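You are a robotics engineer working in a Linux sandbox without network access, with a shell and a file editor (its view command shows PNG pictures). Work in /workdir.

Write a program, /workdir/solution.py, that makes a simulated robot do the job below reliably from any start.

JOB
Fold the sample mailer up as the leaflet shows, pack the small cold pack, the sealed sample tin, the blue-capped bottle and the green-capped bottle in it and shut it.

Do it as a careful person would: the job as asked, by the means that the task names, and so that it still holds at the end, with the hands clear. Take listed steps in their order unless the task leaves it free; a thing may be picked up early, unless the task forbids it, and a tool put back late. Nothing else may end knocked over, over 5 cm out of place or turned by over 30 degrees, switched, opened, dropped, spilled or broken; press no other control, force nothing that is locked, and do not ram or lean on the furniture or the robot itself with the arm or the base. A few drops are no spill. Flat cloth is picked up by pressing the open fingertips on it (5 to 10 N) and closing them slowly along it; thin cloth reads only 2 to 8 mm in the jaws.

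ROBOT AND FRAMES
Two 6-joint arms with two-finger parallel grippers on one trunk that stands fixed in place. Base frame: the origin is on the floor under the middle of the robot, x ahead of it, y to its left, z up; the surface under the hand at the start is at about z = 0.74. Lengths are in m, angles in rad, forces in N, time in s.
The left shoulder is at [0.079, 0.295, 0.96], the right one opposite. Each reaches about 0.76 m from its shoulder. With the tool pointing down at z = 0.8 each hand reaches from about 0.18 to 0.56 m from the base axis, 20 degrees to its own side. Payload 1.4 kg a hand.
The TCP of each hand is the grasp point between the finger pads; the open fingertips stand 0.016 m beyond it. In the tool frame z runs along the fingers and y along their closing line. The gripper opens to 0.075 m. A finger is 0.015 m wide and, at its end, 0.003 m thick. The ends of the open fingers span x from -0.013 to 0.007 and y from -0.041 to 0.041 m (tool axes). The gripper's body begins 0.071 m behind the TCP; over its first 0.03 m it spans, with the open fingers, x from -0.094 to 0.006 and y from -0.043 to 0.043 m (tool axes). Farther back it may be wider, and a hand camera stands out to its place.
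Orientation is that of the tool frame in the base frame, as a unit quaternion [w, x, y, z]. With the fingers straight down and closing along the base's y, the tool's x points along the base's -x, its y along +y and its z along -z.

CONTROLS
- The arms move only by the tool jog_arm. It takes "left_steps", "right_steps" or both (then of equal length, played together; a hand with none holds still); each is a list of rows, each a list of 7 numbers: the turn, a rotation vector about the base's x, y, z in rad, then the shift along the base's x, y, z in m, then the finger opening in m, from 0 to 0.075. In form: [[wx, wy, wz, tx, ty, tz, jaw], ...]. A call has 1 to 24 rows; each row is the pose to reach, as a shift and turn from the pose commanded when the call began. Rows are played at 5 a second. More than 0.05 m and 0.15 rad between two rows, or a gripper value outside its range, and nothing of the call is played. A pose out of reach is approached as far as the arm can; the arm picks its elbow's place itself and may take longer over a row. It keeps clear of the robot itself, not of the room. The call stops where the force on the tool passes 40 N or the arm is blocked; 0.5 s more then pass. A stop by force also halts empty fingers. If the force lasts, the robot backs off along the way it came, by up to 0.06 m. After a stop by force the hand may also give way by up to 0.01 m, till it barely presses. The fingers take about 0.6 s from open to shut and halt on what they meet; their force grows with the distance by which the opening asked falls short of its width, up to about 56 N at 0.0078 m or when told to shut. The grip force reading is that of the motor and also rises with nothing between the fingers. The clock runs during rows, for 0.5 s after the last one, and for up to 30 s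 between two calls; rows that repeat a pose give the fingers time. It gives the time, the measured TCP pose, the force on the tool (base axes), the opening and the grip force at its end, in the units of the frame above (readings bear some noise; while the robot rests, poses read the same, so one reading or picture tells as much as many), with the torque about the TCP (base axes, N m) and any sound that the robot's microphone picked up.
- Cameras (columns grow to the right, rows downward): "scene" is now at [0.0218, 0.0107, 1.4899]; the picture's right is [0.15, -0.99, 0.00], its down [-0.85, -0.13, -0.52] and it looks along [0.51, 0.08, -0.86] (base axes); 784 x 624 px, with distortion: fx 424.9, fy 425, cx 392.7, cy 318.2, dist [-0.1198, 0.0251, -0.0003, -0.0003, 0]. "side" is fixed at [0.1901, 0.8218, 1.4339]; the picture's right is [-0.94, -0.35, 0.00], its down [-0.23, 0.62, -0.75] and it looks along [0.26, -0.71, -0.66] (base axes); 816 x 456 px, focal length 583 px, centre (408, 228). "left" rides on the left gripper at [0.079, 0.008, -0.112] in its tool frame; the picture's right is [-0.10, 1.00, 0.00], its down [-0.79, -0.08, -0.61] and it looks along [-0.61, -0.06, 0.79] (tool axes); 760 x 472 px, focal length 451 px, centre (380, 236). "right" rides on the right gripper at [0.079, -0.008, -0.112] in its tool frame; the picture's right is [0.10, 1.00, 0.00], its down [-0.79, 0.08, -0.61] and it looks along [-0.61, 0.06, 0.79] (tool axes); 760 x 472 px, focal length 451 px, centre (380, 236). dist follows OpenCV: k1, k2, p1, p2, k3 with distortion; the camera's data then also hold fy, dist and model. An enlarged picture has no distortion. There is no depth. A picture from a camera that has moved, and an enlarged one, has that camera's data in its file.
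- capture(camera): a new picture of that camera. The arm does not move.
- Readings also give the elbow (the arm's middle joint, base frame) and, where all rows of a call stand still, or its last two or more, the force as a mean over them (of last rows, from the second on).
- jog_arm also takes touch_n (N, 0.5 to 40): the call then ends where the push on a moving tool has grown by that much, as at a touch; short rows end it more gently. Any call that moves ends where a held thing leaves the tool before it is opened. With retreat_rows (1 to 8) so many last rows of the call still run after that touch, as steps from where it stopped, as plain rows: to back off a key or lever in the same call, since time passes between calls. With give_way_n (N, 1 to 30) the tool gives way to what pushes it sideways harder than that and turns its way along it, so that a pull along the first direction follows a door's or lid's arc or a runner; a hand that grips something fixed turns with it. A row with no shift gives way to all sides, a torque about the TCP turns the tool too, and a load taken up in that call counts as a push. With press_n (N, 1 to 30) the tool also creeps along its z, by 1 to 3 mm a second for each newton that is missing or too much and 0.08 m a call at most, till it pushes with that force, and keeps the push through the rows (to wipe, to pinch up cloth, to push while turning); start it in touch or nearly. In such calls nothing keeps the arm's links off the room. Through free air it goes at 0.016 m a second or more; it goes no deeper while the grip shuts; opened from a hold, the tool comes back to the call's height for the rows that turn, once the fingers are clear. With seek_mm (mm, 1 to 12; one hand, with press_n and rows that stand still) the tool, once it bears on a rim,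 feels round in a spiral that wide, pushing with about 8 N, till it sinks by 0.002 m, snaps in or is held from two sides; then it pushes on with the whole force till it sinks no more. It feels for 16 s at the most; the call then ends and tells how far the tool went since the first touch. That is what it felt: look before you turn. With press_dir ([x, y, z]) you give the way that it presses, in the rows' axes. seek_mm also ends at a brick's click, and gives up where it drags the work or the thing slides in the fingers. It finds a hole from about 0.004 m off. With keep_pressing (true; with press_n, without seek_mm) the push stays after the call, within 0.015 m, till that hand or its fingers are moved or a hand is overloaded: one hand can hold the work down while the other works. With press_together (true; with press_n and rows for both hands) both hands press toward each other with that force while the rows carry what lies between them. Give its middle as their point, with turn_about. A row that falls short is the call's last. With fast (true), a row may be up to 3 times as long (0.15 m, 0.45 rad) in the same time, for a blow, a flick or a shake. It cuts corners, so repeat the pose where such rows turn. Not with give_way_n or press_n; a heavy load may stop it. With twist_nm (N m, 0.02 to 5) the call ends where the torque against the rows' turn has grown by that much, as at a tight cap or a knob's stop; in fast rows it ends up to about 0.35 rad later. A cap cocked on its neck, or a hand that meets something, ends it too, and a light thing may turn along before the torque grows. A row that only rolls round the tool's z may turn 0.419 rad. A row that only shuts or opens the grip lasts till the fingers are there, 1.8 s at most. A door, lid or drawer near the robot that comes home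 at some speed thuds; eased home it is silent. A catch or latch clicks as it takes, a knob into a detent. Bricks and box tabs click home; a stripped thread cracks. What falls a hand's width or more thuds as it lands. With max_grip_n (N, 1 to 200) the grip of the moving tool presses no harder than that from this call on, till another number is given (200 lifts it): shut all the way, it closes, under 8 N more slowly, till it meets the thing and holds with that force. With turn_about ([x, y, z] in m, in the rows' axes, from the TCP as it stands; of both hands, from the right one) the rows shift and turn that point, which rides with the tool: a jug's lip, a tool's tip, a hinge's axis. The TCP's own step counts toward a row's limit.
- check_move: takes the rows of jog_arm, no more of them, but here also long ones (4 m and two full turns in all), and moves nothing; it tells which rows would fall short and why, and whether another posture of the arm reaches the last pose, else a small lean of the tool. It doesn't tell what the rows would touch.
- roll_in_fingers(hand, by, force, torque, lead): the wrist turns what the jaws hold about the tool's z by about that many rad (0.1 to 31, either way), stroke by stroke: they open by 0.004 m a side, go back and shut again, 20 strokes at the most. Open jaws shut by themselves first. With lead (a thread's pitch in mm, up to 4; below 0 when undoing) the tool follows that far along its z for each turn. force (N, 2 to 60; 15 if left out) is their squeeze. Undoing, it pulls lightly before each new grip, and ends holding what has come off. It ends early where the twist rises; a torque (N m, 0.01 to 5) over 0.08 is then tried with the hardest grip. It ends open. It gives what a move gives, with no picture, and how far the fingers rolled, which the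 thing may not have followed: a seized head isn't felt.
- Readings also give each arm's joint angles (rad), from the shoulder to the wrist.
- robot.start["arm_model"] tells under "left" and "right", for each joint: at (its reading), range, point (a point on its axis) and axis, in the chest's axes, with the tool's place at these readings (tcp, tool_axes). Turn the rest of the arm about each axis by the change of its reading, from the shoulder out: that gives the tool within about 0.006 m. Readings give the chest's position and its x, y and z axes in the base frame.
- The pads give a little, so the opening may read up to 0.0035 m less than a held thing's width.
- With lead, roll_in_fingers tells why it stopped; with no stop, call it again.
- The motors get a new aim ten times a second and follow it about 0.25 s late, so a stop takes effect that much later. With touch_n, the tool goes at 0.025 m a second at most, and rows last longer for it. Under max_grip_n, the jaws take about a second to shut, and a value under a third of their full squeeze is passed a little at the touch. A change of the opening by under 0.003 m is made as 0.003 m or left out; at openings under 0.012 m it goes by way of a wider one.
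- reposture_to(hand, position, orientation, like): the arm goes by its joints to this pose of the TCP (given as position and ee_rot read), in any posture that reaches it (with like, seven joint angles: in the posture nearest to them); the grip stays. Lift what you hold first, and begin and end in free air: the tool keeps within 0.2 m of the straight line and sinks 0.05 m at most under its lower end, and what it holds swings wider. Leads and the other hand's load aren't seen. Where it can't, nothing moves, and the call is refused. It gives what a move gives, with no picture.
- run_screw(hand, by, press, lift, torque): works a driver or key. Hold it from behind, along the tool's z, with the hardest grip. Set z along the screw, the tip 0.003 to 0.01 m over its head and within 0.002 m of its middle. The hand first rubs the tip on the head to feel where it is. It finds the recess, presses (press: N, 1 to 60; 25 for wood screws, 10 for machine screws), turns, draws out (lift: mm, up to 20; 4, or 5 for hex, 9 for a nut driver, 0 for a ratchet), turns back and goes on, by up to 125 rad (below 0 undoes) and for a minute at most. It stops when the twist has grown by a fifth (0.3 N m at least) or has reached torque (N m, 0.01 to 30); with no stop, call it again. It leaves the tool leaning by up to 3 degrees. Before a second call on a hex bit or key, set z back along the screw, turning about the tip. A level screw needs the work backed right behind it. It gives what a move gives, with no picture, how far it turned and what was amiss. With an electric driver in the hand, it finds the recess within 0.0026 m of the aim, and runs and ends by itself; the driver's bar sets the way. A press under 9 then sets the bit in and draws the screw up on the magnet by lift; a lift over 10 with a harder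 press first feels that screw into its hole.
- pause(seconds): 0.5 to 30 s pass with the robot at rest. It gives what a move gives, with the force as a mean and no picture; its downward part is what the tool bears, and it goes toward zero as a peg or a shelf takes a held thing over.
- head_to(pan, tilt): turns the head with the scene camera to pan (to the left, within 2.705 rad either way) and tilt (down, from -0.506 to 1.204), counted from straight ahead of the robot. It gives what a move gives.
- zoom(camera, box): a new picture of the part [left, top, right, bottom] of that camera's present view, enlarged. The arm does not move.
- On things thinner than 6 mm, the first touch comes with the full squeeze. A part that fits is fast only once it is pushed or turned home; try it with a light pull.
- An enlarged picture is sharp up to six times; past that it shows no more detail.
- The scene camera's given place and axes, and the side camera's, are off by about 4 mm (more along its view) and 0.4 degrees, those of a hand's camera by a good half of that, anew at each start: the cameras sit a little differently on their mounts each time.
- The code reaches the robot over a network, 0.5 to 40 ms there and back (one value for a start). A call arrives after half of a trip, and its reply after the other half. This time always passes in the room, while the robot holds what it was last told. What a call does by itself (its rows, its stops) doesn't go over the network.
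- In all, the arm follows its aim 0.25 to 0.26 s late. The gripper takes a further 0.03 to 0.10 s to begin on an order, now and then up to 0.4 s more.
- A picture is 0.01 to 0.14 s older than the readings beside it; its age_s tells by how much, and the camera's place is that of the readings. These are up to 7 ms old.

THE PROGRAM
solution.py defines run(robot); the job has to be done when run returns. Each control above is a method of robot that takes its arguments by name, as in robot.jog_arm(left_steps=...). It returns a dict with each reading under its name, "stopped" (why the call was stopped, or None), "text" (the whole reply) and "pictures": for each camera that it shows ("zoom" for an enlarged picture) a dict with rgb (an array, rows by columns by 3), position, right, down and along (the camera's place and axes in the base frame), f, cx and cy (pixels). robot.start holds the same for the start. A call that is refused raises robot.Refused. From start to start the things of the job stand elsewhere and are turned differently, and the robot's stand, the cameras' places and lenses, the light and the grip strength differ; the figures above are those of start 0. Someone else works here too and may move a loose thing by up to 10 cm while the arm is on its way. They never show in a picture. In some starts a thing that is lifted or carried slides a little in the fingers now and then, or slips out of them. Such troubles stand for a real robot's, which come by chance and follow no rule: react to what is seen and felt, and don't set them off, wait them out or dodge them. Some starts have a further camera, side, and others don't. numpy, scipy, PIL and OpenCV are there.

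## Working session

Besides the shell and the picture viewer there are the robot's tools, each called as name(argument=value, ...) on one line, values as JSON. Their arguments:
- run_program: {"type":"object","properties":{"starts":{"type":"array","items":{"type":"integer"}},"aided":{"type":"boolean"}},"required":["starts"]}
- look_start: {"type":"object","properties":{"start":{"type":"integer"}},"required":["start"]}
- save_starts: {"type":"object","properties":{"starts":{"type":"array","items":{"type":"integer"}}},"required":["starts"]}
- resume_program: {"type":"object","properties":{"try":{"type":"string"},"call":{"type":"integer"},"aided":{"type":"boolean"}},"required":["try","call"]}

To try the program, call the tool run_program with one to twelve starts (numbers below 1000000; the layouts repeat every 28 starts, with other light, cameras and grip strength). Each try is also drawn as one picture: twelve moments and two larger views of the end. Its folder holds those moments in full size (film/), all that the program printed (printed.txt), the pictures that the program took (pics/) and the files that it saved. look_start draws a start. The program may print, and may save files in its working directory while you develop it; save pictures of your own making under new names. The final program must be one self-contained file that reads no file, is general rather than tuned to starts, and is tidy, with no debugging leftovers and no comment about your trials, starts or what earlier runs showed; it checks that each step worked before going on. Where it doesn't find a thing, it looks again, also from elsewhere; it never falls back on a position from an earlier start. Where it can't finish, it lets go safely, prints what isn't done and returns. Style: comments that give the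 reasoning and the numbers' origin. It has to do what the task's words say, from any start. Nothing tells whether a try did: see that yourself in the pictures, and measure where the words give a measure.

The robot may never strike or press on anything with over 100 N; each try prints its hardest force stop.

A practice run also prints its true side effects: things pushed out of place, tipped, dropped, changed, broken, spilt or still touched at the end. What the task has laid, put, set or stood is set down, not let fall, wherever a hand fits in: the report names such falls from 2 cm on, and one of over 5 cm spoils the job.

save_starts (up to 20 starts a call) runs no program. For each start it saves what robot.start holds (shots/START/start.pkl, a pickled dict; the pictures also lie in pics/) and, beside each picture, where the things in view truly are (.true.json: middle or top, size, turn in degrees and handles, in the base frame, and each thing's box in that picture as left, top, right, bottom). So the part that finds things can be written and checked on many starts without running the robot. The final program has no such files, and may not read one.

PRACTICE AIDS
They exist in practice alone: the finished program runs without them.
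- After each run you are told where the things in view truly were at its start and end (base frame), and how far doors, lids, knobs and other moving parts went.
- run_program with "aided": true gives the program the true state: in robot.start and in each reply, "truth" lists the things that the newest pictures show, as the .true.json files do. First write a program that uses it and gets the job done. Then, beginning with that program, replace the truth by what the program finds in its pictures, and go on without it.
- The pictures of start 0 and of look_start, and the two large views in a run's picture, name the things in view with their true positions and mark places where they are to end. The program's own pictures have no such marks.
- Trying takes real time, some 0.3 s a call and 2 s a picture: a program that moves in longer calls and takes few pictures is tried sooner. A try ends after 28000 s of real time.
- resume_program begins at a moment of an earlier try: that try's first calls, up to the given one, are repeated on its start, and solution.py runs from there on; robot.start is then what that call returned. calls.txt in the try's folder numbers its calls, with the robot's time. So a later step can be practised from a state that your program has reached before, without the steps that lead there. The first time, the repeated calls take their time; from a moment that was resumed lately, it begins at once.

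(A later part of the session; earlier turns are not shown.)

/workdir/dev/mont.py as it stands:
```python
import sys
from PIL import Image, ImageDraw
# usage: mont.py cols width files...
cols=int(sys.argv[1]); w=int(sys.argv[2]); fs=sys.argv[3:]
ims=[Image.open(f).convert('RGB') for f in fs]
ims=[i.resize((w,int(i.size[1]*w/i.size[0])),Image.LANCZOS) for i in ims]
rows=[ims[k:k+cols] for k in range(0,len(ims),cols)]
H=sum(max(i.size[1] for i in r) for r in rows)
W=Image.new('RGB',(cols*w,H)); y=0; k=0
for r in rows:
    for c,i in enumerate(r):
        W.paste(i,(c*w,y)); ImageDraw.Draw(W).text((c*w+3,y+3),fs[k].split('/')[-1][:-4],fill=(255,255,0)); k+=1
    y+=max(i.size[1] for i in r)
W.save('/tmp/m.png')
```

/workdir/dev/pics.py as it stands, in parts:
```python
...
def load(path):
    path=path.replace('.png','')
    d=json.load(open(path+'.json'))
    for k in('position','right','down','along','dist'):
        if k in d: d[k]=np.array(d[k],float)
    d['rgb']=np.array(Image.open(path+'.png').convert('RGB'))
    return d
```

```bash
cd /workdir; cat >> /tmp/a.py <<'EOF'
    if s==0:
        use=['off','cam','base']
        A=np.concatenate([np.array(B[k]) for k in use],2); pr=np.concatenate([pri[k] for k in use]); w=np.ones(len(y))
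        for it in range(10):
            Aw=(A*W[None,:,None]*w[:,None,None]).reshape(-1,A.shape[2])/.001; yw=(y*W*w[:,None]).ravel()/.001
            x=np.linalg.solve(Aw.T@Aw+np.diag(1/pr**2),Aw.T@yw); res=y-A@x; w=1/np.sqrt(1+(np.linalg.norm(res*W,axis=1)/.002)**2)
        for e,r in zip(E,res): print('#',e['i'],e['n'],(r[:3]*1000).round(1),np.degrees(r[3:]).round(1),np.array(e['e']['r'][h+'_joint angles'])[[0,1,3,4,5,6]].round(2))
        print('#',(x*1000).round(1))
EOF
python3 /tmp/a.py | grep '#'
```

```text
# 0 275 [0.4 1.5 0.5] [ 0.1 -0.2  0.3] [0.18 0.41 2.14 0.04 1.07 0.01]
# 3 280 [1.2 1.  0.2] [ 0.  -0.1  0.2] [0.2  0.4  2.19 0.03 1.1  0.07]
# 4 175 [0.2 1.  0.8] [-0.1  0.1  0.3] [ 0.56  0.56  1.78  0.35  1.77 -1.13]
# 7 185 [ 0.3 -0.4  0.5] [-0.  -0.   0.1] [ 0.52  0.62  1.76  0.36  1.7  -1.18]
# 8 283 [-0.4  0.1  0.7] [ 0.1 -0.1 -0. ] [ 0.5   0.13  2.4  -0.02  1.4  -0.63]
# 11 288 [-0.2 -0.2  0.7] [ 0.1 -0.1 -0. ] [ 0.46  0.06  2.52 -0.14  1.35 -0.62]
# 12 192 [12.1 -7.1 14.7] [-2.1 -2.4  0.2] [ 0.63  1.1   0.75  1.32  1.73 -0.92]
# 15 170 [-1.4 -1.1 -0.9] [-0.   0.1 -0.1] [ 0.65  0.98  1.    1.2   1.75 -0.94]
# 16 282 [-0.3 -1.1  0.1] [ 0.2 -0.1 -0. ] [0.41 0.44 1.96 0.47 1.2  0.02]
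# 19 296 [-0.1 -0.8  0.4] [ 0.1 -0.2  0. ] [ 0.37  0.45  1.9   0.57  1.15 -0.09]
# 20 233 [-0.1  1.2  0.1] [-0.2 -0.1  0.2] [0.4  0.51 1.7  0.62 1.53 0.1 ]
# 23 275 [-0.5 -0.2  0.1] [ 0.  -0.2 -0. ] [0.42 0.49 1.75 0.57 1.47 0.12]
# 24 218 [ 0.4 -0.4 -0.5] [-0.  -0.2 -0.2] [0.24 0.52 1.89 0.38 1.16 0.54]
# 27 200 [ 1.6  1.7 -0.5] [-0.1 -0.1  0.1] [0.22 0.52 1.99 0.21 1.09 0.67]
# 28 241 [ 0.3  1.3 -0.2] [-0.2  0.1  0.2] [ 0.56  0.68  1.46  0.65  1.6  -0.03]
# 31 228 [-0.8  0.4 -0.6] [ 0.2  0.  -0.1] [0.54 0.74 1.35 0.72 1.49 0.02]
# 32 221 [ 0.6  0.6 -0.5] [-0.2  0.1  0.3] [ 0.72  0.63  1.63  0.59  1.89 -0.08]
# 35 236 [-0.4 -1.2 -0.6] [-0.  0.  0.] [ 0.7   0.7   1.53  0.7   1.8  -0.18]
# 36 250 [-1.2  0.5 -0.5] [-0.2 -0.2 -0.2] [0.62 0.78 1.2  1.   1.73 0.79]
# 39 242 [-0.8  0.5 -1. ] [ 0.  -0.2 -0.1] [0.61 0.8  1.24 0.95 1.64 0.72]
# 40 196 [ 0.7  0.7 -0.9] [0.  0.1 0.4] [ 0.74  0.64  1.73  0.34  1.87 -0.45]
# 43 175 [-0.5 -0.6 -0.5] [0.1 0.  0. ] [ 0.75  0.61  1.79  0.29  1.8  -0.55]
# 44 186 [-1.1 -0.6  0.8] [ 0. -0.  0.] [0.46 0.77 1.35 0.75 1.76 0.17]
# 47 199 [-0.6 -0.2 -0.3] [ 0.1 -0.1 -0.1] [0.38 0.8  1.31 0.85 1.5  0.16]
# 48 347 [-0.3 -0.8  0.6] [ 0.  -0.1  0.1] [ 0.32  0.1   2.42  0.04  1.13 -0.61]
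# 51 371 [-0.3 -1.   0.5] [ 0.1 -0.2 -0. ] [ 0.28  0.1   2.44  0.04  1.1  -0.57]
# 52 163 [1.2 1.2 0. ] [-0.   0.1  0.1] [ 0.84  0.71  1.64  0.41  1.93 -0.92]
# 55 147 [ 0.  -0.6  0.1] [ 0.1  0.1 -0.1] [ 0.86  0.71  1.69  0.3   1.97 -0.96]
# [ -7.1   6.1  -9.3 -64.8 -24.6  19.4  -4.4   1.7   3.2  -2.1  -4.8  -0.7 -19.6   0.8   1.    8.   -4.3   0.2]
# 56 186 [ 0.8 -1.  -0.4] [-0.1 -0.  -0.2] [0.65 0.84 1.24 0.73 1.49 0.12]
# 59 180 [ 0.6 -1.  -1.3] [-0.1  0.1 -0.2] [0.64 0.78 1.41 0.57 1.48 0.06]
# 60 199 [-0.7  0.6  0.3] [-0.2 -0.1  0.1] [0.63 0.97 0.96 0.98 1.48 0.31]
# 63 200 [-1.2  1.   1. ] [-0.  -0.2  0.1] [0.63 1.1  0.69 1.18 1.45 0.2 ]
# 64 221 [ 0.1  1.8 -0.8] [-0.1 -0.3  0. ] [0.62 0.86 1.2  1.14 1.35 0.2 ]
# 67 289 [ 1.3  0.9 -0.5] [ 0.1 -0.3 -0.3] [0.66 0.82 1.15 1.27 1.39 0.29]
# 68 162 [-0.6 -0.8  0.6] [-0.4  0.2  0.3] [ 0.72  0.55  1.9   0.19  1.1  -0.58]
# 71 160 [ 0.5 -1.5  1.4] [-0.4  0.1  0.2] [ 0.69  0.51  1.9   0.23  1.01 -0.7 ]
# 72 200 [ 0.9 -0.3 -0.3] [ 0.2 -0.1 -0.2] [0.84 0.94 1.03 1.08 1.72 0.05]
# 75 193 [-1.2  1.5 -0.4] [ 0.3 -0.1  0.1] [ 0.84  1.08  0.8   1.16  1.78 -0.01]
# 76 155 [-0.7  0.7  0.5] [-0.4 -0.1  0.3] [ 0.79  0.88  1.08  1.12  1.57 -0.87]
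# 79 162 [ 0.5 -0.8  0.8] [-0.3 -0.1  0. ] [ 0.82  0.85  1.08  1.14  1.58 -0.86]
# 80 171 [-2.3  0.7 -0. ] [0.1 0.1 0.2] [0.69 1.18 0.6  1.14 1.61 0.38]
# 84 221 [16.3 14.4 18.5] [ 2.7 -3.5  0.1] [ 0.67  0.84  1.17  0.97  1.51 -0.05]
# 87 243 [-1.3  0.5 -0.5] [-0.1  0.   0.1] [ 0.61  0.61  1.55  0.61  1.41 -0.09]
# 88 257 [-0.1 -0.  -0.6] [0.1 0.1 0.1] [ 0.46  0.19  2.43 -0.34  1.28 -0.58]
# 91 259 [ 0.1 -0.1  0.5] [ 0.3 -0.   0. ] [ 0.42  0.29  2.24 -0.14  1.2  -0.58]
# 92 184 [ 0.6 -0.3  0.1] [0.  0.1 0.1] [ 0.99  0.79  1.49  0.58  2.01 -0.53]
# 95 187 [ 1.  -1.5 -0.4] [-0.3  0.2 -0. ] [ 0.96  0.82  1.37  0.76  1.9  -0.58]
# 96 202 [ 0.4 -0.7 -0.1] [ 0.1  0.1 -0.2] [ 0.44  0.54  1.84  0.13  1.2  -1.07]
# 99 219 [-0.6  1.1 -0.7] [0.1 0.  0.1] [ 0.5   0.48  1.86  0.28  1.34 -1.06]
# 100 196 [0.6 0.5 1.6] [-0.2  0.   0.3] [ 0.48  0.61  1.55  0.78  0.95 -1.12]
# 103 188 [0.4 0.6 1. ] [-0.2  0.   0.5] [ 0.47  0.73  1.4   0.91  0.9  -1.23]
# 104 227 [ 0.6 -0.3  0.1] [ 0.2  0.  -0.1] [0.58 0.61 1.53 0.74 1.7  0.84]
# 107 217 [-0.  -0.7 -1.2] [ 0.1  0.1 -0.2] [0.62 0.58 1.53 0.8  1.82 0.86]
# 108 209 [0.5 1.3 1.1] [ 0.  -0.1  0.1] [ 0.45  0.87  1.2   0.92  1.16 -1.16]
# 111 179 [ 0.6 -1.2 -1.1] [-0.  -0.  -0.2] [ 0.49  0.8   1.47  0.65  1.22 -0.98]
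# [12.4  5.5  4.8 25.8 34.8 -2.6  1.5  1.3 -1.4 -5.3  4.8 -0.2  9.  -0.1  1.3 -3.  -4.3  0.3]
```

```bash
cd /workdir
cat > dev/core.py <<'EOF'
import cv2
import numpy as np
from scipy.spatial.transform import Rotation

TABLE = 0.74
BOARD = 0.003
SIDE = {'left': 1, 'right': -1}
DOWN = np.diag([-1.0, 1.0, -1.0])
TIP = np.array([0.0, 0.0, 0.016])


def rot(w):
    return cv2.Rodrigues(np.asarray(w, float))[0]


def rotvec(R):
    return Rotation.from_matrix(R).as_rotvec()


def rx(deg):
    return rot([np.radians(deg), 0, 0])


def ry(deg):
    return rot([0, np.radians(deg), 0])


def rz(deg):
    return rot([0, 0, np.radians(deg)])


def from_quat(q):
    return Rotation.from_quat([q[1], q[2], q[3], q[0]]).as_matrix()


def to_quat(R):
    x, y, z, w = Rotation.from_matrix(R).as_quat()
    return [float(w), float(x), float(y), float(z)]


def unit(v):
    v = np.asarray(v, float)
    return v / np.linalg.norm(v, axis=-1, keepdims=True)


def skew(v):
    return np.array([[0, -v[2], v[1]], [v[2], 0, -v[0]], [-v[1], v[0], 0]])


def orthonormal(M):
    u, _, v = np.linalg.svd(M)
    return u @ v


class Failed(Exception):
    """A step that can't be done."""


# ---------------------------------------------------------------- cameras

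class View:
    """A picture with its camera; c is the camera's place, R its axes (right, down, along)."""

    def __init__(self, pic):
        self.rgb = pic['rgb']
        self.c = np.array(pic['position'], float)
        self.R = orthonormal(np.array([pic['right'], pic['down'], pic['along']], float).T)
        self.f = np.array([pic['f'], pic.get('fy', pic['f'])])
        self.centre = np.array([pic['cx'], pic['cy']])
        self.dist = np.array(pic['dist'] if pic.get('dist') is not None else [0.0] * 5)

    def project(self, P, c=None, R=None):
        d = (np.asarray(P) - (self.c if c is None else c)) @ (self.R if R is None else R)
        u = d[..., :2] / np.maximum(d[..., 2:], 1e-3)
        if self.dist.any():
            # The tangential terms are worth under 0.2 px and are left out.
            r = np.minimum((u * u).sum(-1, keepdims=True), 2.5)
            u = u * (1 + r * (self.dist[0] + r * (self.dist[1] + r * self.dist[4])))
        return u * self.f + self.centre

    def on_plane(self, uv, z):
        d = u = (np.asarray(uv, float) - self.centre) / self.f
        for _ in range(8):
            r = (u * u).sum(-1, keepdims=True)
            u = d / (1 + r * (self.dist[0] + r * (self.dist[1] + r * self.dist[4])))
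        ray = np.concatenate([u, np.ones_like(u[..., :1])], -1) @ self.R.T
        return self.c + ray * (z - self.c[2]) / ray[..., 2:]

    def sample(self, image, uv, border=0):
        uv = (uv - 0.5).astype(np.float32)
        return cv2.remap(image, uv[..., 0], uv[..., 1], cv2.INTER_LINEAR, borderValue=border)


# ---------------------------------------------------------------- arms

JOINTS = [0, 1, 3, 4, 5, 6]
DEAD_BAND = np.array([0.0045, 0.016, 0.010, 0.008, 0.008, 0.007])
STIFFNESS = np.array([80.0, 80.0, 80.0, 10.0, 10.0, 10.0])


class Arm:
    def __init__(self, name, start):
        m = start['arm_model'][name]
        chest = np.array(start['chest position'])
        self.name, self.side = name, SIDE[name]
        self.q0 = np.array(m['at'])[JOINTS]
        self.limits = np.array(m['range'])[JOINTS]
        self.points = np.array(m['point'])[JOINTS] + chest
        self.axes = unit(np.array(m['axis'])[JOINTS])
        self.p0 = np.array(m['tcp']) + chest
        self.R0 = orthonormal(np.array(m['tool_axes']).T)
        # joint offsets, base shift and turn, camera shift and turn, sag of joints 2-4
        self.prior = np.array([0.03] * 6 + [0.008] * 3 + [0.008] * 3 + [0.003] * 3 + [0.005] * 3 + [0.006] * 3)
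        self.cal = np.zeros(21)
        self.sights = []
        self.lag = np.zeros(6)
        self.bias = np.zeros(6)
        self.jaw = 0.075
        self.read(start)
        self.cmd = self.p_read, self.R_read
        self.q_aim = self.q.copy()
        self.aim = self.pose()

    def read(self, reply):
        self.q = np.array(reply[self.name + '_joint angles'])[JOINTS]
        self.p_read = np.array(reply[self.name + '_position'])
        self.R_read = from_quat(reply[self.name + '_ee_rot'])
        self.width = reply[self.name + '_gripper_width']
        self.force = np.array(reply[self.name + '_wrist_force'])

    def chain(self, q):
        """The TCP's pose by the maker's model, and each joint's axis and point."""
        R, t = np.eye(3), np.zeros(3)
        axes, points = np.empty((6, 3)), np.empty((6, 3))
        for i in range(6):
            axes[i], points[i] = R @ self.axes[i], R @ self.points[i] + t
            R = R @ rot(self.axes[i] * (q[i] - self.q0[i]))
            t = points[i] - R @ self.points[i]
        return R @ self.p0 + t, R @ self.R0, axes, points

    def tip(self, q, cal=None):
        """The true pose of the shut fingertips at the readings q, and its Jacobian."""
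        cal = self.cal if cal is None else cal
        p, R, axes, points = self.chain(q + cal[:6])
        hand = p + R @ [-0.04, 0, -0.11]
        p = p + R @ TIP
        J = np.r_[np.cross(axes, p - points).T, axes.T]
        reach = np.cross(axes[1], [0, 0, -1.0])
        sag = J[:, 1:4] @ (cal[18:] * -10 * ((hand - points[1:4]) @ reach))
        B = rot(cal[9:12])
        p = self.points[0] + cal[6:9] + B @ (p + sag[:3] - self.points[0])
        return p, B @ rot(sag[3:]) @ R, J

    def pose(self):
        return self.tip(self.q)[:2]

    def solve(self, p, R, q=None):
        """Joint readings that put the fingertips at p, R, and by how much they miss it."""
        q = (self.q_aim if q is None else q).copy()
        low, high = self.limits[:, 0] + 0.06, self.limits[:, 1] - 0.06
        for _ in range(40):
            x, Q, J = self.tip(q)
            e = np.r_[p - x, 0.1 * cv2.Rodrigues(R @ Q.T)[0].ravel()]
            if np.linalg.norm(e) < 1e-4:
                break
            J[3:] *= 0.1
            g = J.T @ e
            J[:, ((q <= low) & (g < 0)) | ((q >= high) & (g > 0))] = 0
            d = np.linalg.solve(J.T @ J + 2e-5 * np.eye(6), J.T @ e)
            if np.abs(d).max() < 1e-4:
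                break
            q = np.clip(q + d * min(1, 0.4 / np.abs(d).max()), low, high)
        return q, np.linalg.norm(e)

    def camera(self, mount, q, cal=None):
        cal = self.cal if cal is None else cal
        p, R, _ = self.tip(q, cal)
        return p + R @ (mount[0] + cal[12:15]), R @ rot(cal[15:18]) @ mount[1]

    def mount(self, view):
        """The hand camera's stated pose in the frame of the fingertips."""
        return self.R_read.T @ (view.c - self.p_read) - TIP, self.R_read.T @ view.R

    def calibrate(self):
        def errors(cal):
            out = []
            for q, mount, c, R, root in self.sights:
                c1, R1 = self.camera(mount, q, cal)
                out.append(root @ np.r_[c1 - c, cv2.Rodrigues(R1 @ R.T)[0].ravel()])
            return np.array(out)
        for k in range(4):
            e = errors(self.cal)
            w = 1 / np.sqrt(1 + (e * e).sum(1) / 12) if k else np.ones(len(e))
            J = np.stack([(errors(self.cal + d) - e) / 1e-5 for d in 1e-5 * np.eye(21)], -1)
            J = (J * w[:, None, None]).reshape(-1, 21)
            self.cal -= np.linalg.solve(J.T @ J + np.diag(self.prior ** -2.0),
                                        J.T @ (e * w[:, None]).ravel() + self.cal / self.prior ** 2)
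        self.q_aim = self.q.copy()
        self.aim = self.pose()
        return np.linalg.norm(errors(self.cal), axis=1)

    def command(self, p, R, force=None):
        """The pose to command so that the fingertips go to p, R and push with force."""
        q, miss = self.solve(p, R)
        if miss > 0.01:
            print('  miss', self.name, round(miss, 3), q.round(2))
        self.lag = np.clip(self.lag + 4 * (q - self.q_aim), -DEAD_BAND, DEAD_BAND)
        self.q_aim, self.aim = q, (p, R)
        q = q + self.lag + self.bias
        if force is not None:
            q = q + self.tip(self.q_aim)[2][:3].T @ force / STIFFNESS
        return self.chain(np.clip(q, self.limits[:, 0] + 0.02, self.limits[:, 1] - 0.02))[:2]


class Rig:
    def __init__(self, robot):
        self.robot = robot
        self.reply = robot.start
        self.left, self.right = self.arms = [Arm(n, robot.start) for n in SIDE]
        self.sounds = []
        for a in self.arms:
            a.push = np.zeros(3)

    def take(self, reply):
        self.reply = reply
        for a in self.arms:
            a.read(reply)
        for line in reply['text'].split('\n'):
            if not line.startswith(('left_', 'right_', 'time', 'chest', 'head', 'left joints', 'right joints')):
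                print('  reply:', line)
        return reply

    def pause(self, seconds=0.5):
        self.take(self.robot.pause(seconds=seconds))

    def reposture(self, arm, p, R):
        q, _ = arm.solve(p, R)
        x, Q = arm.chain(q)[:2]
        self.take(self.robot.reposture_to(hand=arm.name, position=x.tolist(), orientation=to_quat(Q)))
        arm.cmd, arm.q_aim, arm.aim = (x, Q), q, (p, R)
        arm.lag = np.clip(q - arm.q, -DEAD_BAND, DEAD_BAND)

    def move(self, paths, speed=0.15, hold=0, **options):
        """paths: {arm: [(p, R, jaw, push), ...]}; the arms reach their n-th points together."""
        rows = {a: [] for a in paths}
        for k in range(max(len(p) for p in paths.values())):
            legs, n = {}, 1
            for a, path in paths.items():
                p, R, jaw, push = (*path[min(k, len(path) - 1)], None, None, None)[:4]
                p0, R0 = a.aim
                p = p0 if p is None else np.asarray(p, float)
                w = np.zeros(3) if R is None else rotvec(R @ R0.T)
                push = np.zeros(3) if push is None else np.asarray(push, float)
                legs[a] = p0, p - p0, R0, w, a.jaw, a.jaw if jaw is None else jaw, a.push, push
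                n = max(n, np.linalg.norm(p - p0) / (0.2 * speed), np.linalg.norm(w) / 0.11,
                        np.linalg.norm(push - a.push) / 3)
            n = int(np.ceil(n - 1e-6))
            for a, (p0, d, R0, w, j0, j1, f0, f1) in legs.items():
                for t in np.arange(1, n + 1) / n:
                    rows[a].append((*a.command(p0 + t * d, rot(t * w) @ R0, f0 + t * (f1 - f0)), j0 + t * (j1 - j0)))
                a.jaw, a.push = j1, f1
        for a in rows:
            rows[a] += rows[a][-1:] * hold
        return self.play(rows, **options)

    def play(self, rows, **options):
        fine = {a: [] for a in rows}
        last = {a: a.cmd for a in rows}
        for k in range(len(next(iter(rows.values())))):
            d = {a: (rows[a][k][0] - last[a][0], rotvec(rows[a][k][1] @ last[a][1].T)) for a in rows}
            n = int(max(max(np.linalg.norm(t) / 0.049, np.linalg.norm(w) / 0.147) for t, w in d.values())) + 1
            for a, (t, w) in d.items():
                fine[a] += [(last[a][0] + t * i / n, rot(w * i / n) @ last[a][1], rows[a][k][2]) for i in range(1, n + 1)]
                last[a] = rows[a][k][:2]
        for k in range(0, len(next(iter(fine.values()))), 24):
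            steps = {}
            for a, part in fine.items():
                part = part[k:k + 24]
                steps[a.name + '_steps'] = [[*rotvec(R @ a.cmd[1].T).tolist(), *(p - a.cmd[0]).tolist(),
                                             float(np.clip(jaw, 0, 0.075))] for p, R, jaw in part]
                a.cmd = part[-1][:2]
            reply = self.take(self.robot.jog_arm(**steps, **options))
            if reply['stopped']:
                print('  stopped:', reply['stopped'])
                return False
        return True

    def go(self, arm, p=None, R=None, jaw=None, push=None, **options):
        return self.move({arm: [(p, R, jaw, push)]}, **options)

    def settle(self, *arms, within=0.0015, tries=3):
        """Creep up on the aim: each joint that is off gets the full lead over its friction."""
        for _ in range(tries):
            off = [a for a in arms if np.linalg.norm(a.pose()[0] - a.aim[0]) > within]
            if not off:
                return
            for a in off:
                e = a.q_aim - a.q
                want = np.where(np.abs(e) > 0.0015, np.sign(e) * DEAD_BAND, a.lag)
                same = want * a.lag > 0.5 * DEAD_BAND ** 2
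                a.bias = np.clip(a.bias + np.where(same, 0.8, 0.4) * e, -0.06, 0.06)
                a.lag = want
            self.move({a: [(None, None, None, a.push)] for a in off}, hold=1)
EOF
cat > dev/blank.py <<'EOF'

# ---------------------------------------------------------------- the flat blank
OUTLINE = [
    [(-108.3, 0), (-109.8, 5.6), (-113.8, 9.6), (-119.3, 11.2), (-119.3, 100.2)],
    [(-117.1, 100.2), (-116, 124.8), (-101.6, 150), (-60.5, 150)],
    [(-55.6, 152), (-55.6, 168.7)], [(-51.9, 168.7), (-47.8, 237)],
    [(47.8, 237), (51.9, 168.7)], [(55.5, 168.7), (55.5, 152)],
    [(61.5, 150), (101.6, 150), (116, 124.8), (117.1, 100.2)],
    [(124.3, 103), (128.3, 112), (134.2, 120.8), (142.2, 129.8), (153, 139), (166.6, 148.3), (198.3, 148.3),
     (218.3, 93.3)],
    [(224.5, 87.7), (262, 87.7), (270, 86.2), (277.6, 81.4), (282.4, 74.2), (284, 65.8), (284, 0)],
    [(17, 94.5), (40, 94.5), (40, 99), (17, 99), (17, 94.5)],
    [(-40, 94.5), (-17, 94.5), (-17, 99), (-40, 99), (-40, 94.5)]]


def outline_samples(step=3.0):
    P, N = [], []
    for k, line in enumerate(OUTLINE):
        for a, b in zip(np.array(line[:-1], float), np.array(line[1:], float)):
            length = np.linalg.norm(b - a)
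            d = (b - a) / length
            n = max(1, int((length - 2) / step))
            for t in (np.arange(n) + 0.5) / n:
                p = a + d * (1 + t * (length - 2))
                for s in (1, -1):
                    P.append([p[0] / 1000, s * p[1] / 1000, BOARD])
                    N.append([-d[1], s * d[0], 0])
    return np.array(P), np.array(N)


EDGE_POINTS, EDGE_NORMALS = outline_samples()


def card_maps(rgb):
    """How card-coloured each pixel is (0 to 1), and where the robot's black parts hide the view."""
    f = cv2.GaussianBlur(rgb.astype(np.float32), (0, 0), 0.8)
    brown, light = f[..., 0] - 0.5 * (f[..., 1] + f[..., 2]), f.mean(2)
    card = brown > 0.6 * np.percentile(brown, 99)
    brown /= max(np.median(brown[card]), 1.0)
    box = np.ones((7, 7), np.uint8)
    dark = ((light < 0.5 * np.median(light[card])) & (brown < 0.3)).astype(np.uint8)
    return np.clip(brown, 0, 1), cv2.dilate(cv2.morphologyEx(dark, cv2.MORPH_OPEN, box), box).astype(np.float32)


def fit_camera(view, P, N, radii=(60, 40, 25, 12, 6, 4, 3)):
    """The camera pose at which the edge points P (outward normals N) lie on the card's edges."""
    card, dark = card_maps(view.rgb)
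    c, R = view.c, view.R
    for r in np.repeat(radii, 2):
        uv = view.project(P, c, R)
        along = view.project(P + 1e-3 * np.cross([0, 0, 1], N), c, R) - uv
        n = unit(np.c_[along[:, 1], -along[:, 0]] + 1e-9)
        n *= np.sign((n * (view.project(P + 1e-3 * N, c, R) - uv)).sum(1))[:, None]
        ds = max(0.5, r / 20)
        s = np.arange(-r - 2 * ds, r + 2.1 * ds, ds)
        line = uv[:, None] + s[None, :, None] * n[:, None]
        g, hidden = view.sample(card, line), view.sample(dark, line, 1) > 0
        cross = (g[:, :-1] >= 0.5) & (g[:, 1:] < 0.5) & ~hidden[:, :-1] & ~hidden[:, 1:]
        at = s[:-1] + ds * (g[:, :-1] - 0.5) / np.maximum(g[:, :-1] - g[:, 1:], 1e-6)
        ok = cross.any(1) & ((P - c) @ R[:, 2] > 0.03)
        y = at[np.arange(len(P)), np.argmin(np.where(cross, np.abs(at), 1e9), 1)][ok]
        J = np.stack([((view.project(P[ok], c + e[:3], rot(e[3:]) @ R) - uv[ok]) * n[ok]).sum(1) / 1e-5
                      for e in 1e-5 * np.eye(6)], 1)
        w = np.ones(len(y))
        for _ in range(5):
            H = J.T @ (J * w[:, None])
            x = np.linalg.solve(H + r * r * np.diag([1e3] * 3 + [10.0] * 3), J.T @ (w * y))
            w = 1 / (1 + ((y - J @ x) / (r / 5)) ** 2) ** 2
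        c, R = c + x[:3], rot(x[3:]) @ R
    seen = ~hidden.any(1)
    return c, R, H, int((np.abs(y) < 1.5).sum()), int(seen.sum())


def sight(rig, arm, origin, Rm):
    rig.pause()
    view = View(rig.robot.capture(camera=arm.name)['pictures'][arm.name])
    mount = arm.mount(view)
    view.c, view.R = arm.camera(mount, arm.q)
    c, R, H, good, seen = fit_camera(view, origin + EDGE_POINTS @ Rm.T, EDGE_NORMALS @ Rm.T)
    print('sight', arm.name, good, seen, ((c - view.c) * 1000).round(1), np.degrees(rotvec(R @ view.R.T)).round(1))
    if good < 80 or good < 0.7 * seen:
        return False
    # The model's own scatter (0.6 mm, 0.002 rad at the hand) comes on top of the fit's.
    cov = 10 * np.linalg.inv(H + np.eye(6)) + np.diag([0.0006 ** 2] * 3 + [0.002 ** 2] * 3)
    arm.sights.append((arm.q.copy(), mount, c, R, np.linalg.cholesky(np.linalg.inv(cov)).T))
    return True
EOF
cat > dev/dbg.py <<'EOF'

import pickle, os, glob
np.set_printoptions(precision=4, suppress=True, linewidth=200)
def save_state(obj, name):
    rig = getattr(obj, 'rig', obj); robot = rig.robot; rig.robot = None; rep = rig.reply; rig.reply = None
    pickle.dump(obj, open(f'state_{name}.pkl', 'wb')); rig.robot = robot; rig.reply = rep
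    print('CHECKPOINT', name, 'time', rep['time'])
def load_state(robot, path):
    obj = pickle.load(open(path, 'rb')); rig = getattr(obj, 'rig', obj); rig.robot = robot; rig.reply = robot.start
    return obj
def zoom_at(robot, cam, view, P, half):
    u, v = view.project(P); H, W = view.rgb.shape[:2]; a = half; b = half * H / W
    u = np.clip(u, a, W - a); v = np.clip(v, b, H - b)
    return robot.zoom(camera=cam, box=[int(u - a), int(v - b), int(u + a), int(v + b)])
def short(n): return ''.join(w[0] for w in n[14:].split()).upper() if n[14:] not in ('lid',) else 'lid'
def tr(r):
    t = r.get('truth', []); m = [x for x in t if x['name'] == 'sample mailer']
    return (f"{m[0]['centre']} y{m[0]['yaw'] + 90} t{m[0]['tilt']} " if m else '') + ' '.join(f"{short(x['name'])}={x['now']:.0f}" for x in sorted(t, key=lambda x: x['name']) if 'now' in x and abs(x['now']) > 0.6)
EOF
cat > dev/build.sh <<'EOF'
#!/bin/bash
cd /workdir; cat dev/core.py dev/blank.py dev/dbg.py "$@" > solution.py; python3 -m py_compile solution.py
EOF
chmod +x dev/build.sh
cat > /tmp/e.py <<'EOF'
def run(robot):
    rig=Rig(robot); L,R=rig.arms
    t=[t for t in robot.start['truth'] if t['name']=='sample mailer'][0]
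    o=np.array([*t['centre'][:2],0.74]); Rm=rz(t['yaw']+90)
    rig.scene=View(robot.start['pictures']['scene']); rig.sidev=View(robot.start['pictures']['side']); rig.o=o; rig.Rm=Rm
    for a in rig.arms: rig.reposture(a,np.array([0.3,0.4*a.side,0.96]),DOWN)
    for a in rig.arms:
        s=a.side
        for k,(x,y,z,roll,pitch,yaw) in enumerate([(-.03,.12,.10,0,-15,20),(-.04,.06,.07,35,-10,0),(0,.12,.07,40,0,60),(.02,.04,.08,10,-35,40),(-.07,.0,.07,0,0,-20),(-.06,.1,.07,0,-30,90),(0.02,.1,.06,20,-40,-10)]):
            rig.go(a,o+[x,y*s,z],rx(-s*roll)@ry(pitch)@rz(-s*yaw)@DOWN,0.0,speed=0.2)
            e=(a.pose()[0]-a.aim[0])*1000; rig.settle(a); print('err',e.round(1),((a.pose()[0]-a.aim[0])*1000).round(1),(a.bias*1000).round(0))
            if sight(rig,a,o,Rm): res=a.calibrate()
        print(res.round(1),(a.cal*1000).round(1))
        rig.go(a,[0.33,0.36*s,0.9],DOWN,speed=0.2)
    save_state(rig,'cal')
EOF
dev/build.sh /tmp/e.py
```

```text
(no output)
```

run_program(starts=[0], aided=true)

```text
start 0: the program crashed; ended at 71 s after 53 calls; force stops 0; side effects: none; picture: runs/006_start0/film.png
truly, at the start (base frame, m): sample mailer middle [0.434, 0.024, 0.741], turned -102.0 degrees; small cold pack middle [0.553, -0.292, 0.749], turned -42.0 degrees; sample mailer inside top [0.438, 0.023, 0.743], turned -102.0 degrees; sealed sample tin middle [0.346, -0.294, 0.751], turned 144.0 degrees; blue-capped bottle middle [0.389, 0.423, 0.753], turned -12.0 degrees; green-capped bottle middle [0.626, 0.329, 0.753], turned -111.0 degrees; sample mailer right front ear middle [0.324, -0.079, 0.741], turned to -0.0 degrees (shut 90.0, open 0.0); sample mailer left front ear middle [0.377, 0.163, 0.741], turned to -0.0 degrees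 (shut 90.0, open 0.0); sample mailer right outer wall middle [0.405, -0.109, 0.741], turned to -0.0 degrees (shut 90.0, open 0.0); sample mailer right wall top middle [0.397, -0.144, 0.741], turned to 0.0 degrees (shut 90.0, open 0.0); sample mailer right inner wall middle [0.39, -0.179, 0.741], turned to 0.0 degrees (shut 90.0, open 0.0); sample mailer front wall middle [0.35, 0.042, 0.741], turned to 0.0 degrees (shut 90.0, open 0.0); sample mailer left wall top middle [0.47, 0.192, 0.741], turned to 0.0 degrees (shut 90.0, open 0.0); sample mailer left outer wall middle [0.463, 0.157, 0.741], turned to -0.0 degrees (shut 90.0, open 0.0); sample mailer left inner wall middle [0.478, 0.226, 0.741], turned to 0.0 degrees (shut 90.0, open 0.0); sample mailer right back ear middle [0.49, -0.115, 0.741], turned to 0.0 degrees (shut 90.0, open 0.0)
truly, at the end (base frame, m): sample mailer middle [0.434, 0.024, 0.741], turned -102.0 degrees; small cold pack middle [0.553, -0.292, 0.749], turned -42.0 degrees; sample mailer inside top [0.438, 0.023, 0.743], turned -102.0 degrees; sealed sample tin middle [0.346, -0.294, 0.751], turned 144.0 degrees; blue-capped bottle middle [0.389, 0.423, 0.753], turned -12.0 degrees; green-capped bottle middle [0.626, 0.329, 0.753], turned -111.0 degrees; sample mailer right inner wall middle [0.39, -0.179, 0.741], turned to 0.0 degrees (shut 90.0, open 0.0); sample mailer left inner wall middle [0.478, 0.226, 0.741], turned to 0.0 degrees (shut 90.0, open 0.0); sample mailer left front ear middle [0.377, 0.163, 0.741], turned to -0.0 degrees (shut 90.0, open 0.0); sample mailer left wall top middle [0.47, 0.192, 0.741], turned to 0.0 degrees (shut 90.0, open 0.0); sample mailer right wall top middle [0.397, -0.144, 0.741], turned to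 0.0 degrees (shut 90.0, open 0.0); sample mailer left outer wall middle [0.463, 0.157, 0.741], turned to -0.0 degrees (shut 90.0, open 0.0); sample mailer right outer wall middle [0.405, -0.109, 0.741], turned to -0.0 degrees (shut 90.0, open 0.0); sample mailer right front ear middle [0.324, -0.079, 0.741], turned to -0.0 degrees (shut 90.0, open 0.0); sample mailer right back ear middle [0.49, -0.115, 0.741], turned to 0.0 degrees (shut 90.0, open 0.0); sample mailer left back ear middle [0.543, 0.127, 0.741], turned to 0.0 degrees (shut 90.0, open 0.0)
truly, parts that move: sample mailer right front ear turns from 90 (shut) to 0 (open) degrees: -0 at the start, -0 to -0 on the way, -0 at the end; sample mailer left front ear turns from 90 (shut) to 0 (open) degrees: -0 at the start, -0 to -0 on the way, -0 at the end; sample mailer right outer wall turns from 90 (shut) to 0 (open) degrees: -0 at the start, -0 to -0 on the way, -0 at the end; sample mailer right wall top turns from 90 (shut) to 0 (open) degrees: 0 at the start, 0 to 0 on the way, 0 at the end; sample mailer right inner wall turns from 90 (shut) to 0 (open) degrees: 0 at the start, 0 to 0 on the way, 0 at the end; sample mailer front wall turns from 90 (shut) to 0 (open) degrees: 0 at the start, 0 to 0 on the way, 0 at the end; sample mailer left wall top turns from 90 (shut) to 0 (open) degrees: 0 at the start, 0 to 0 on the way, 0 at the end; sample mailer left outer wall turns from 90 (shut) to 0 (open) degrees: -0 at the start, -0 to -0 on the way, -0 at the end
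 left 233 233 [-4.5 -6.  -8.3] [-3.1 -3.3  1.3]
err [-0.7  0.1 -1.1] [-0.7  0.1 -1.1] [-1. -0. -7.  2.  0.  1.]
sight left 228 232 [-1.2  1.9 -2.8] [ 0.3 -0.6 -0.2]
err [ 2.2 -0.2  1.7] [ 0.5 -0.4 -0.5] [-1. -1. -2. -1. -0. -1.]
sight left 340 363 [-3.2 -5.1  1.9] [-0.2 -0.   0.2]
err [ 0.  -0.4 -0.5] [ 0.  -0.4 -0.5] [-1. -1. -2. -1. -0. -1.]
sight left 219 220 [ 1.   0.1 -0.1] [ 0.1  0.1 -0. ]
err [ 0.7  0.3 -0.2] [ 0.7  0.3 -0.2] [-1. -1. -2. -1. -0. -1.]
sight left 261 257 [-2.6  0.8 -4.7] [-0.  -0.4 -0. ]
err [ 0.8 -1.1  1.1] [-0.6  1.3 -0.1] [-1. -1.  2. -3.  0. -3.]
sight left 264 259 [-0.5 -1.4  1.6] [-0.1  0.2 -0.2]
err [-2.   1.2 -2.6] [ 0.5 -0.2 -0.4] [-0. -2.  1. -6. -1. -1.]
sight left 208 207 [ 0.7 -0.9  0.7] [ 0.1  0.2 -0.1]
[1.8 1.6 0.9 1.7 2.  1.5 1.2] [ -5.9 -11.1 -11.8 -55.  -19.8  19.1 -20.5   1.   -4.4   4.9   0.6   0.4  -4.9   1.5   3.7  -1.4  -2.4  -1.1   1.1  -0.8   2.3]
err [-1.5 -0.2 -1.8] [-0.7 -0.1 -1.3] [-1. -1. -5.  1.  0. -1.]
sight right 252 251 [ 1.8 -0.6  3.1] [-2.6  0.8  0.2]
err [-0.1 -0.3 -0.5] [-0.1 -0.3 -0.5] [-1. -1. -5.  1.  0. -1.]
sight right 236 251 [ 0.5  1.7 -0.2] [-0.2  0.1  0.3]
err [ 0.9 -0.4 -0.2] [ 0.9 -0.4 -0.2] [-1. -1. -5.  1.  0. -1.]
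sight right 275 293 [ 1.1 -1.2  0.5] [-0.4  0.4  0.5]
err [-0.   0.2  0.9] [-0.   0.2  0.9] [-1. -1. -5.  1.  0. -1.]
sight right 227 228 [ 0.3 -3.  -1.7] [-0.1  0.3  0.1]
err [ 1.1 -0.1  0.6] [ 1.1 -0.1  0.6] [-1. -1. -5.  1.  0. -1.]
sight right 262 255 [ 0.1  0.6 -0.6] [-0.1 -0.2  0.3]
err [ 0.9 -0.5  1.2] [-0.1  0.7 -0.4] [-0.  1. -4.  0. -0. -1.]
sight right 248 242 [-0.  -1.2 -1. ] [-0.2  0.3 -0.3]
err [-1.2 -0.3 -1.7] [0.7 0.4 0.4] [-1. -1. -2. -6.  0.  2.]
sight right 222 224 [-1.   0.1 -0.5] [-0.1  0.2  0.2]
[1.8 1.1 1.5 1.3 2.4 1.7 1.3] [12.6 -9.8  8.4 21.1 31.9  1.1 10.7  0.8  1.6 -7.5 -0.5  0.9  1.9  0.9 -0.2 -4.5  5.  -0.3  0.7  1.8  6.8]
Traceback (most recent call last):
  File "solution.py", line 422, in run
    save_state(rig,'cal')
    ~~~~~~~~~~^^^^^^^^^^^
  File "solution.py", line 395, in save_state
    pickle.dump(obj, open(f'state_{name}.pkl', 'wb')); rig.robot = robot; rig.reply = rep
    ~~~~~~~~~~~^^^^^^^^^^^^^^^^^^^^^^^^^^^^^^^^^^^^^^
_pickle.PicklingError: Can't pickle <class '<run_path>.Rig'>: import of module '<run_path>' failed
```

```bash
cd /workdir; d=$(ls -d runs/* | tail -1); echo $d; cat $d/printed.txt; tail -2 $d/calls.txt
```

```text
runs/006_start0
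err [-1.9  0.4 -2.2] [ 0.2 -0.7 -1.2] [-1. -0. -7.  2.  0.  1.]
sight left 233 233 [-4.5 -6.  -8.3] [-3.1 -3.3  1.3]
err [-0.7  0.1 -1.1] [-0.7  0.1 -1.1] [-1. -0. -7.  2.  0.  1.]
sight left 228 232 [-1.2  1.9 -2.8] [ 0.3 -0.6 -0.2]
err [ 2.2 -0.2  1.7] [ 0.5 -0.4 -0.5] [-1. -1. -2. -1. -0. -1.]
sight left 340 363 [-3.2 -5.1  1.9] [-0.2 -0.   0.2]
err [ 0.  -0.4 -0.5] [ 0.  -0.4 -0.5] [-1. -1. -2. -1. -0. -1.]
sight left 219 220 [ 1.   0.1 -0.1] [ 0.1  0.1 -0. ]
err [ 0.7  0.3 -0.2] [ 0.7  0.3 -0.2] [-1. -1. -2. -1. -0. -1.]
sight left 261 257 [-2.6  0.8 -4.7] [-0.  -0.4 -0. ]
err [ 0.8 -1.1  1.1] [-0.6  1.3 -0.1] [-1. -1.  2. -3.  0. -3.]
sight left 264 259 [-0.5 -1.4  1.6] [-0.1  0.2 -0.2]
err [-2.   1.2 -2.6] [ 0.5 -0.2 -0.4] [-0. -2.  1. -6. -1. -1.]
sight left 208 207 [ 0.7 -0.9  0.7] [ 0.1  0.2 -0.1]
[1.8 1.6 0.9 1.7 2.  1.5 1.2] [ -5.9 -11.1 -11.8 -55.  -19.8  19.1 -20.5   1.   -4.4   4.9   0.6   0.4  -4.9   1.5   3.7  -1.4  -2.4  -1.1   1.1  -0.8   2.3]
err [-1.5 -0.2 -1.8] [-0.7 -0.1 -1.3] [-1. -1. -5.  1.  0. -1.]
sight right 252 251 [ 1.8 -0.6  3.1] [-2.6  0.8  0.2]
err [-0.1 -0.3 -0.5] [-0.1 -0.3 -0.5] [-1. -1. -5.  1.  0. -1.]
sight right 236 251 [ 0.5  1.7 -0.2] [-0.2  0.1  0.3]
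err [ 0.9 -0.4 -0.2] [ 0.9 -0.4 -0.2] [-1. -1. -5.  1.  0. -1.]
sight right 275 293 [ 1.1 -1.2  0.5] [-0.4  0.4  0.5]
err [-0.   0.2  0.9] [-0.   0.2  0.9] [-1. -1. -5.  1.  0. -1.]
sight right 227 228 [ 0.3 -3.  -1.7] [-0.1  0.3  0.1]
err [ 1.1 -0.1  0.6] [ 1.1 -0.1  0.6] [-1. -1. -5.  1.  0. -1.]
sight right 262 255 [ 0.1  0.6 -0.6] [-0.1 -0.2  0.3]
err [ 0.9 -0.5  1.2] [-0.1  0.7 -0.4] [-0.  1. -4.  0. -0. -1.]
sight right 248 242 [-0.  -1.2 -1. ] [-0.2  0.3 -0.3]
err [-1.2 -0.3 -1.7] [0.7 0.4 0.4] [-1. -1. -2. -6.  0.  2.]
sight right 222 224 [-1.   0.1 -0.5] [-0.1  0.2  0.2]
[1.8 1.1 1.5 1.3 2.4 1.7 1.3] [12.6 -9.8  8.4 21.1 31.9  1.1 10.7  0.8  1.6 -7.5 -0.5  0.9  1.9  0.9 -0.2 -4.5  5.  -0.3  0.7  1.8  6.8]
Traceback (most recent call last):
  File "solution.py", line 422, in run
    save_state(rig,'cal')
    ~~~~~~~~~~^^^^^^^^^^^
  File "solution.py", line 395, in save_state
    pickle.dump(obj, open(f'state_{name}.pkl', 'wb')); rig.robot = robot; rig.reply = rep
    ~~~~~~~~~~~^^^^^^^^^^^^^^^^^^^^^^^^^^^^^^^^^^^^^^
_pickle.PicklingError: Can't pickle <class '<run_path>.Rig'>: import of module '<run_path>' failed
52 68.0 s capture
53 70.6 s jog_arm
```

```bash
cd /workdir; cat >> dev/dbg.py <<'EOF'
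import sys, types
def _reg():
    m = types.ModuleType('devmod'); m.__dict__.update(globals()); sys.modules['devmod'] = m
    for v in list(globals().values()):
        if isinstance(v, type) and v.__module__ in ('<run_path>', 'devmod'): v.__module__ = 'devmod'
EOF
sed -i 's/^def save_state(obj, name):/def save_state(obj, name):\n    _reg()/; s/^def load_state(robot, path):/def load_state(robot, path):\n    _reg()/' dev/dbg.py
sed -i 's/\[0.03\] \* 6 + \[0.008\] \* 3 + \[0.008\] \* 3/[0.03] * 6 + [0.015] * 3 + [0.008] * 3/' dev/core.py
cp /tmp/e.py dev/e_cal.py
cat >> /tmp/e.py <<'EOF'
    M=lambda x,y,z: o+Rm@np.array([x,y,z])/1000
    rig.go(R,M(0,-40,30),Rm@rx(30)@DOWN,0.0); rig.go(R,M(0,-40,3),push=[0,0,-8])
    Q=Rm@rx(-30)@DOWN; jaw=0.03; off=Q@[0,jaw/2,0]
    def look(tag,pic=True):
        p,Qn=L.pose(); t=Rm.T@(p+Qn@[0,L.width/2,0]-o)*1000
        r=robot.zoom(camera='left',box=[230,60,530,246]); 
        print(tag,t.round(1),L.force,'R',(Rm.T@(R.pose()[0]-o)*1000).round(1),tr(r))
    rig.go(L,M(0,250,25)-off,Q,jaw); rig.go(L,M(0,248,6)-off); rig.settle(L); look('above')
    rig.go(L,M(0,247,1.5)-off,push=[0,0,-2],speed=0.02); look('down')
    rig.go(L,M(0,238,1.5)-off,push=Rm@[0,-4,-1],speed=0.02,hold=2); look('push')
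    for y,z,f in((238,5,4),(237,10,3),(234,16,1),(225,25,0),(210,40,0)):
        rig.go(L,M(0,y,z)-off,push=Rm@[0,-f,0],speed=0.02); look('lift')
    rig.go(L,M(0,280,40)-off); look('back')
EOF
dev/build.sh /tmp/e.py
```

```text
(no output)
```

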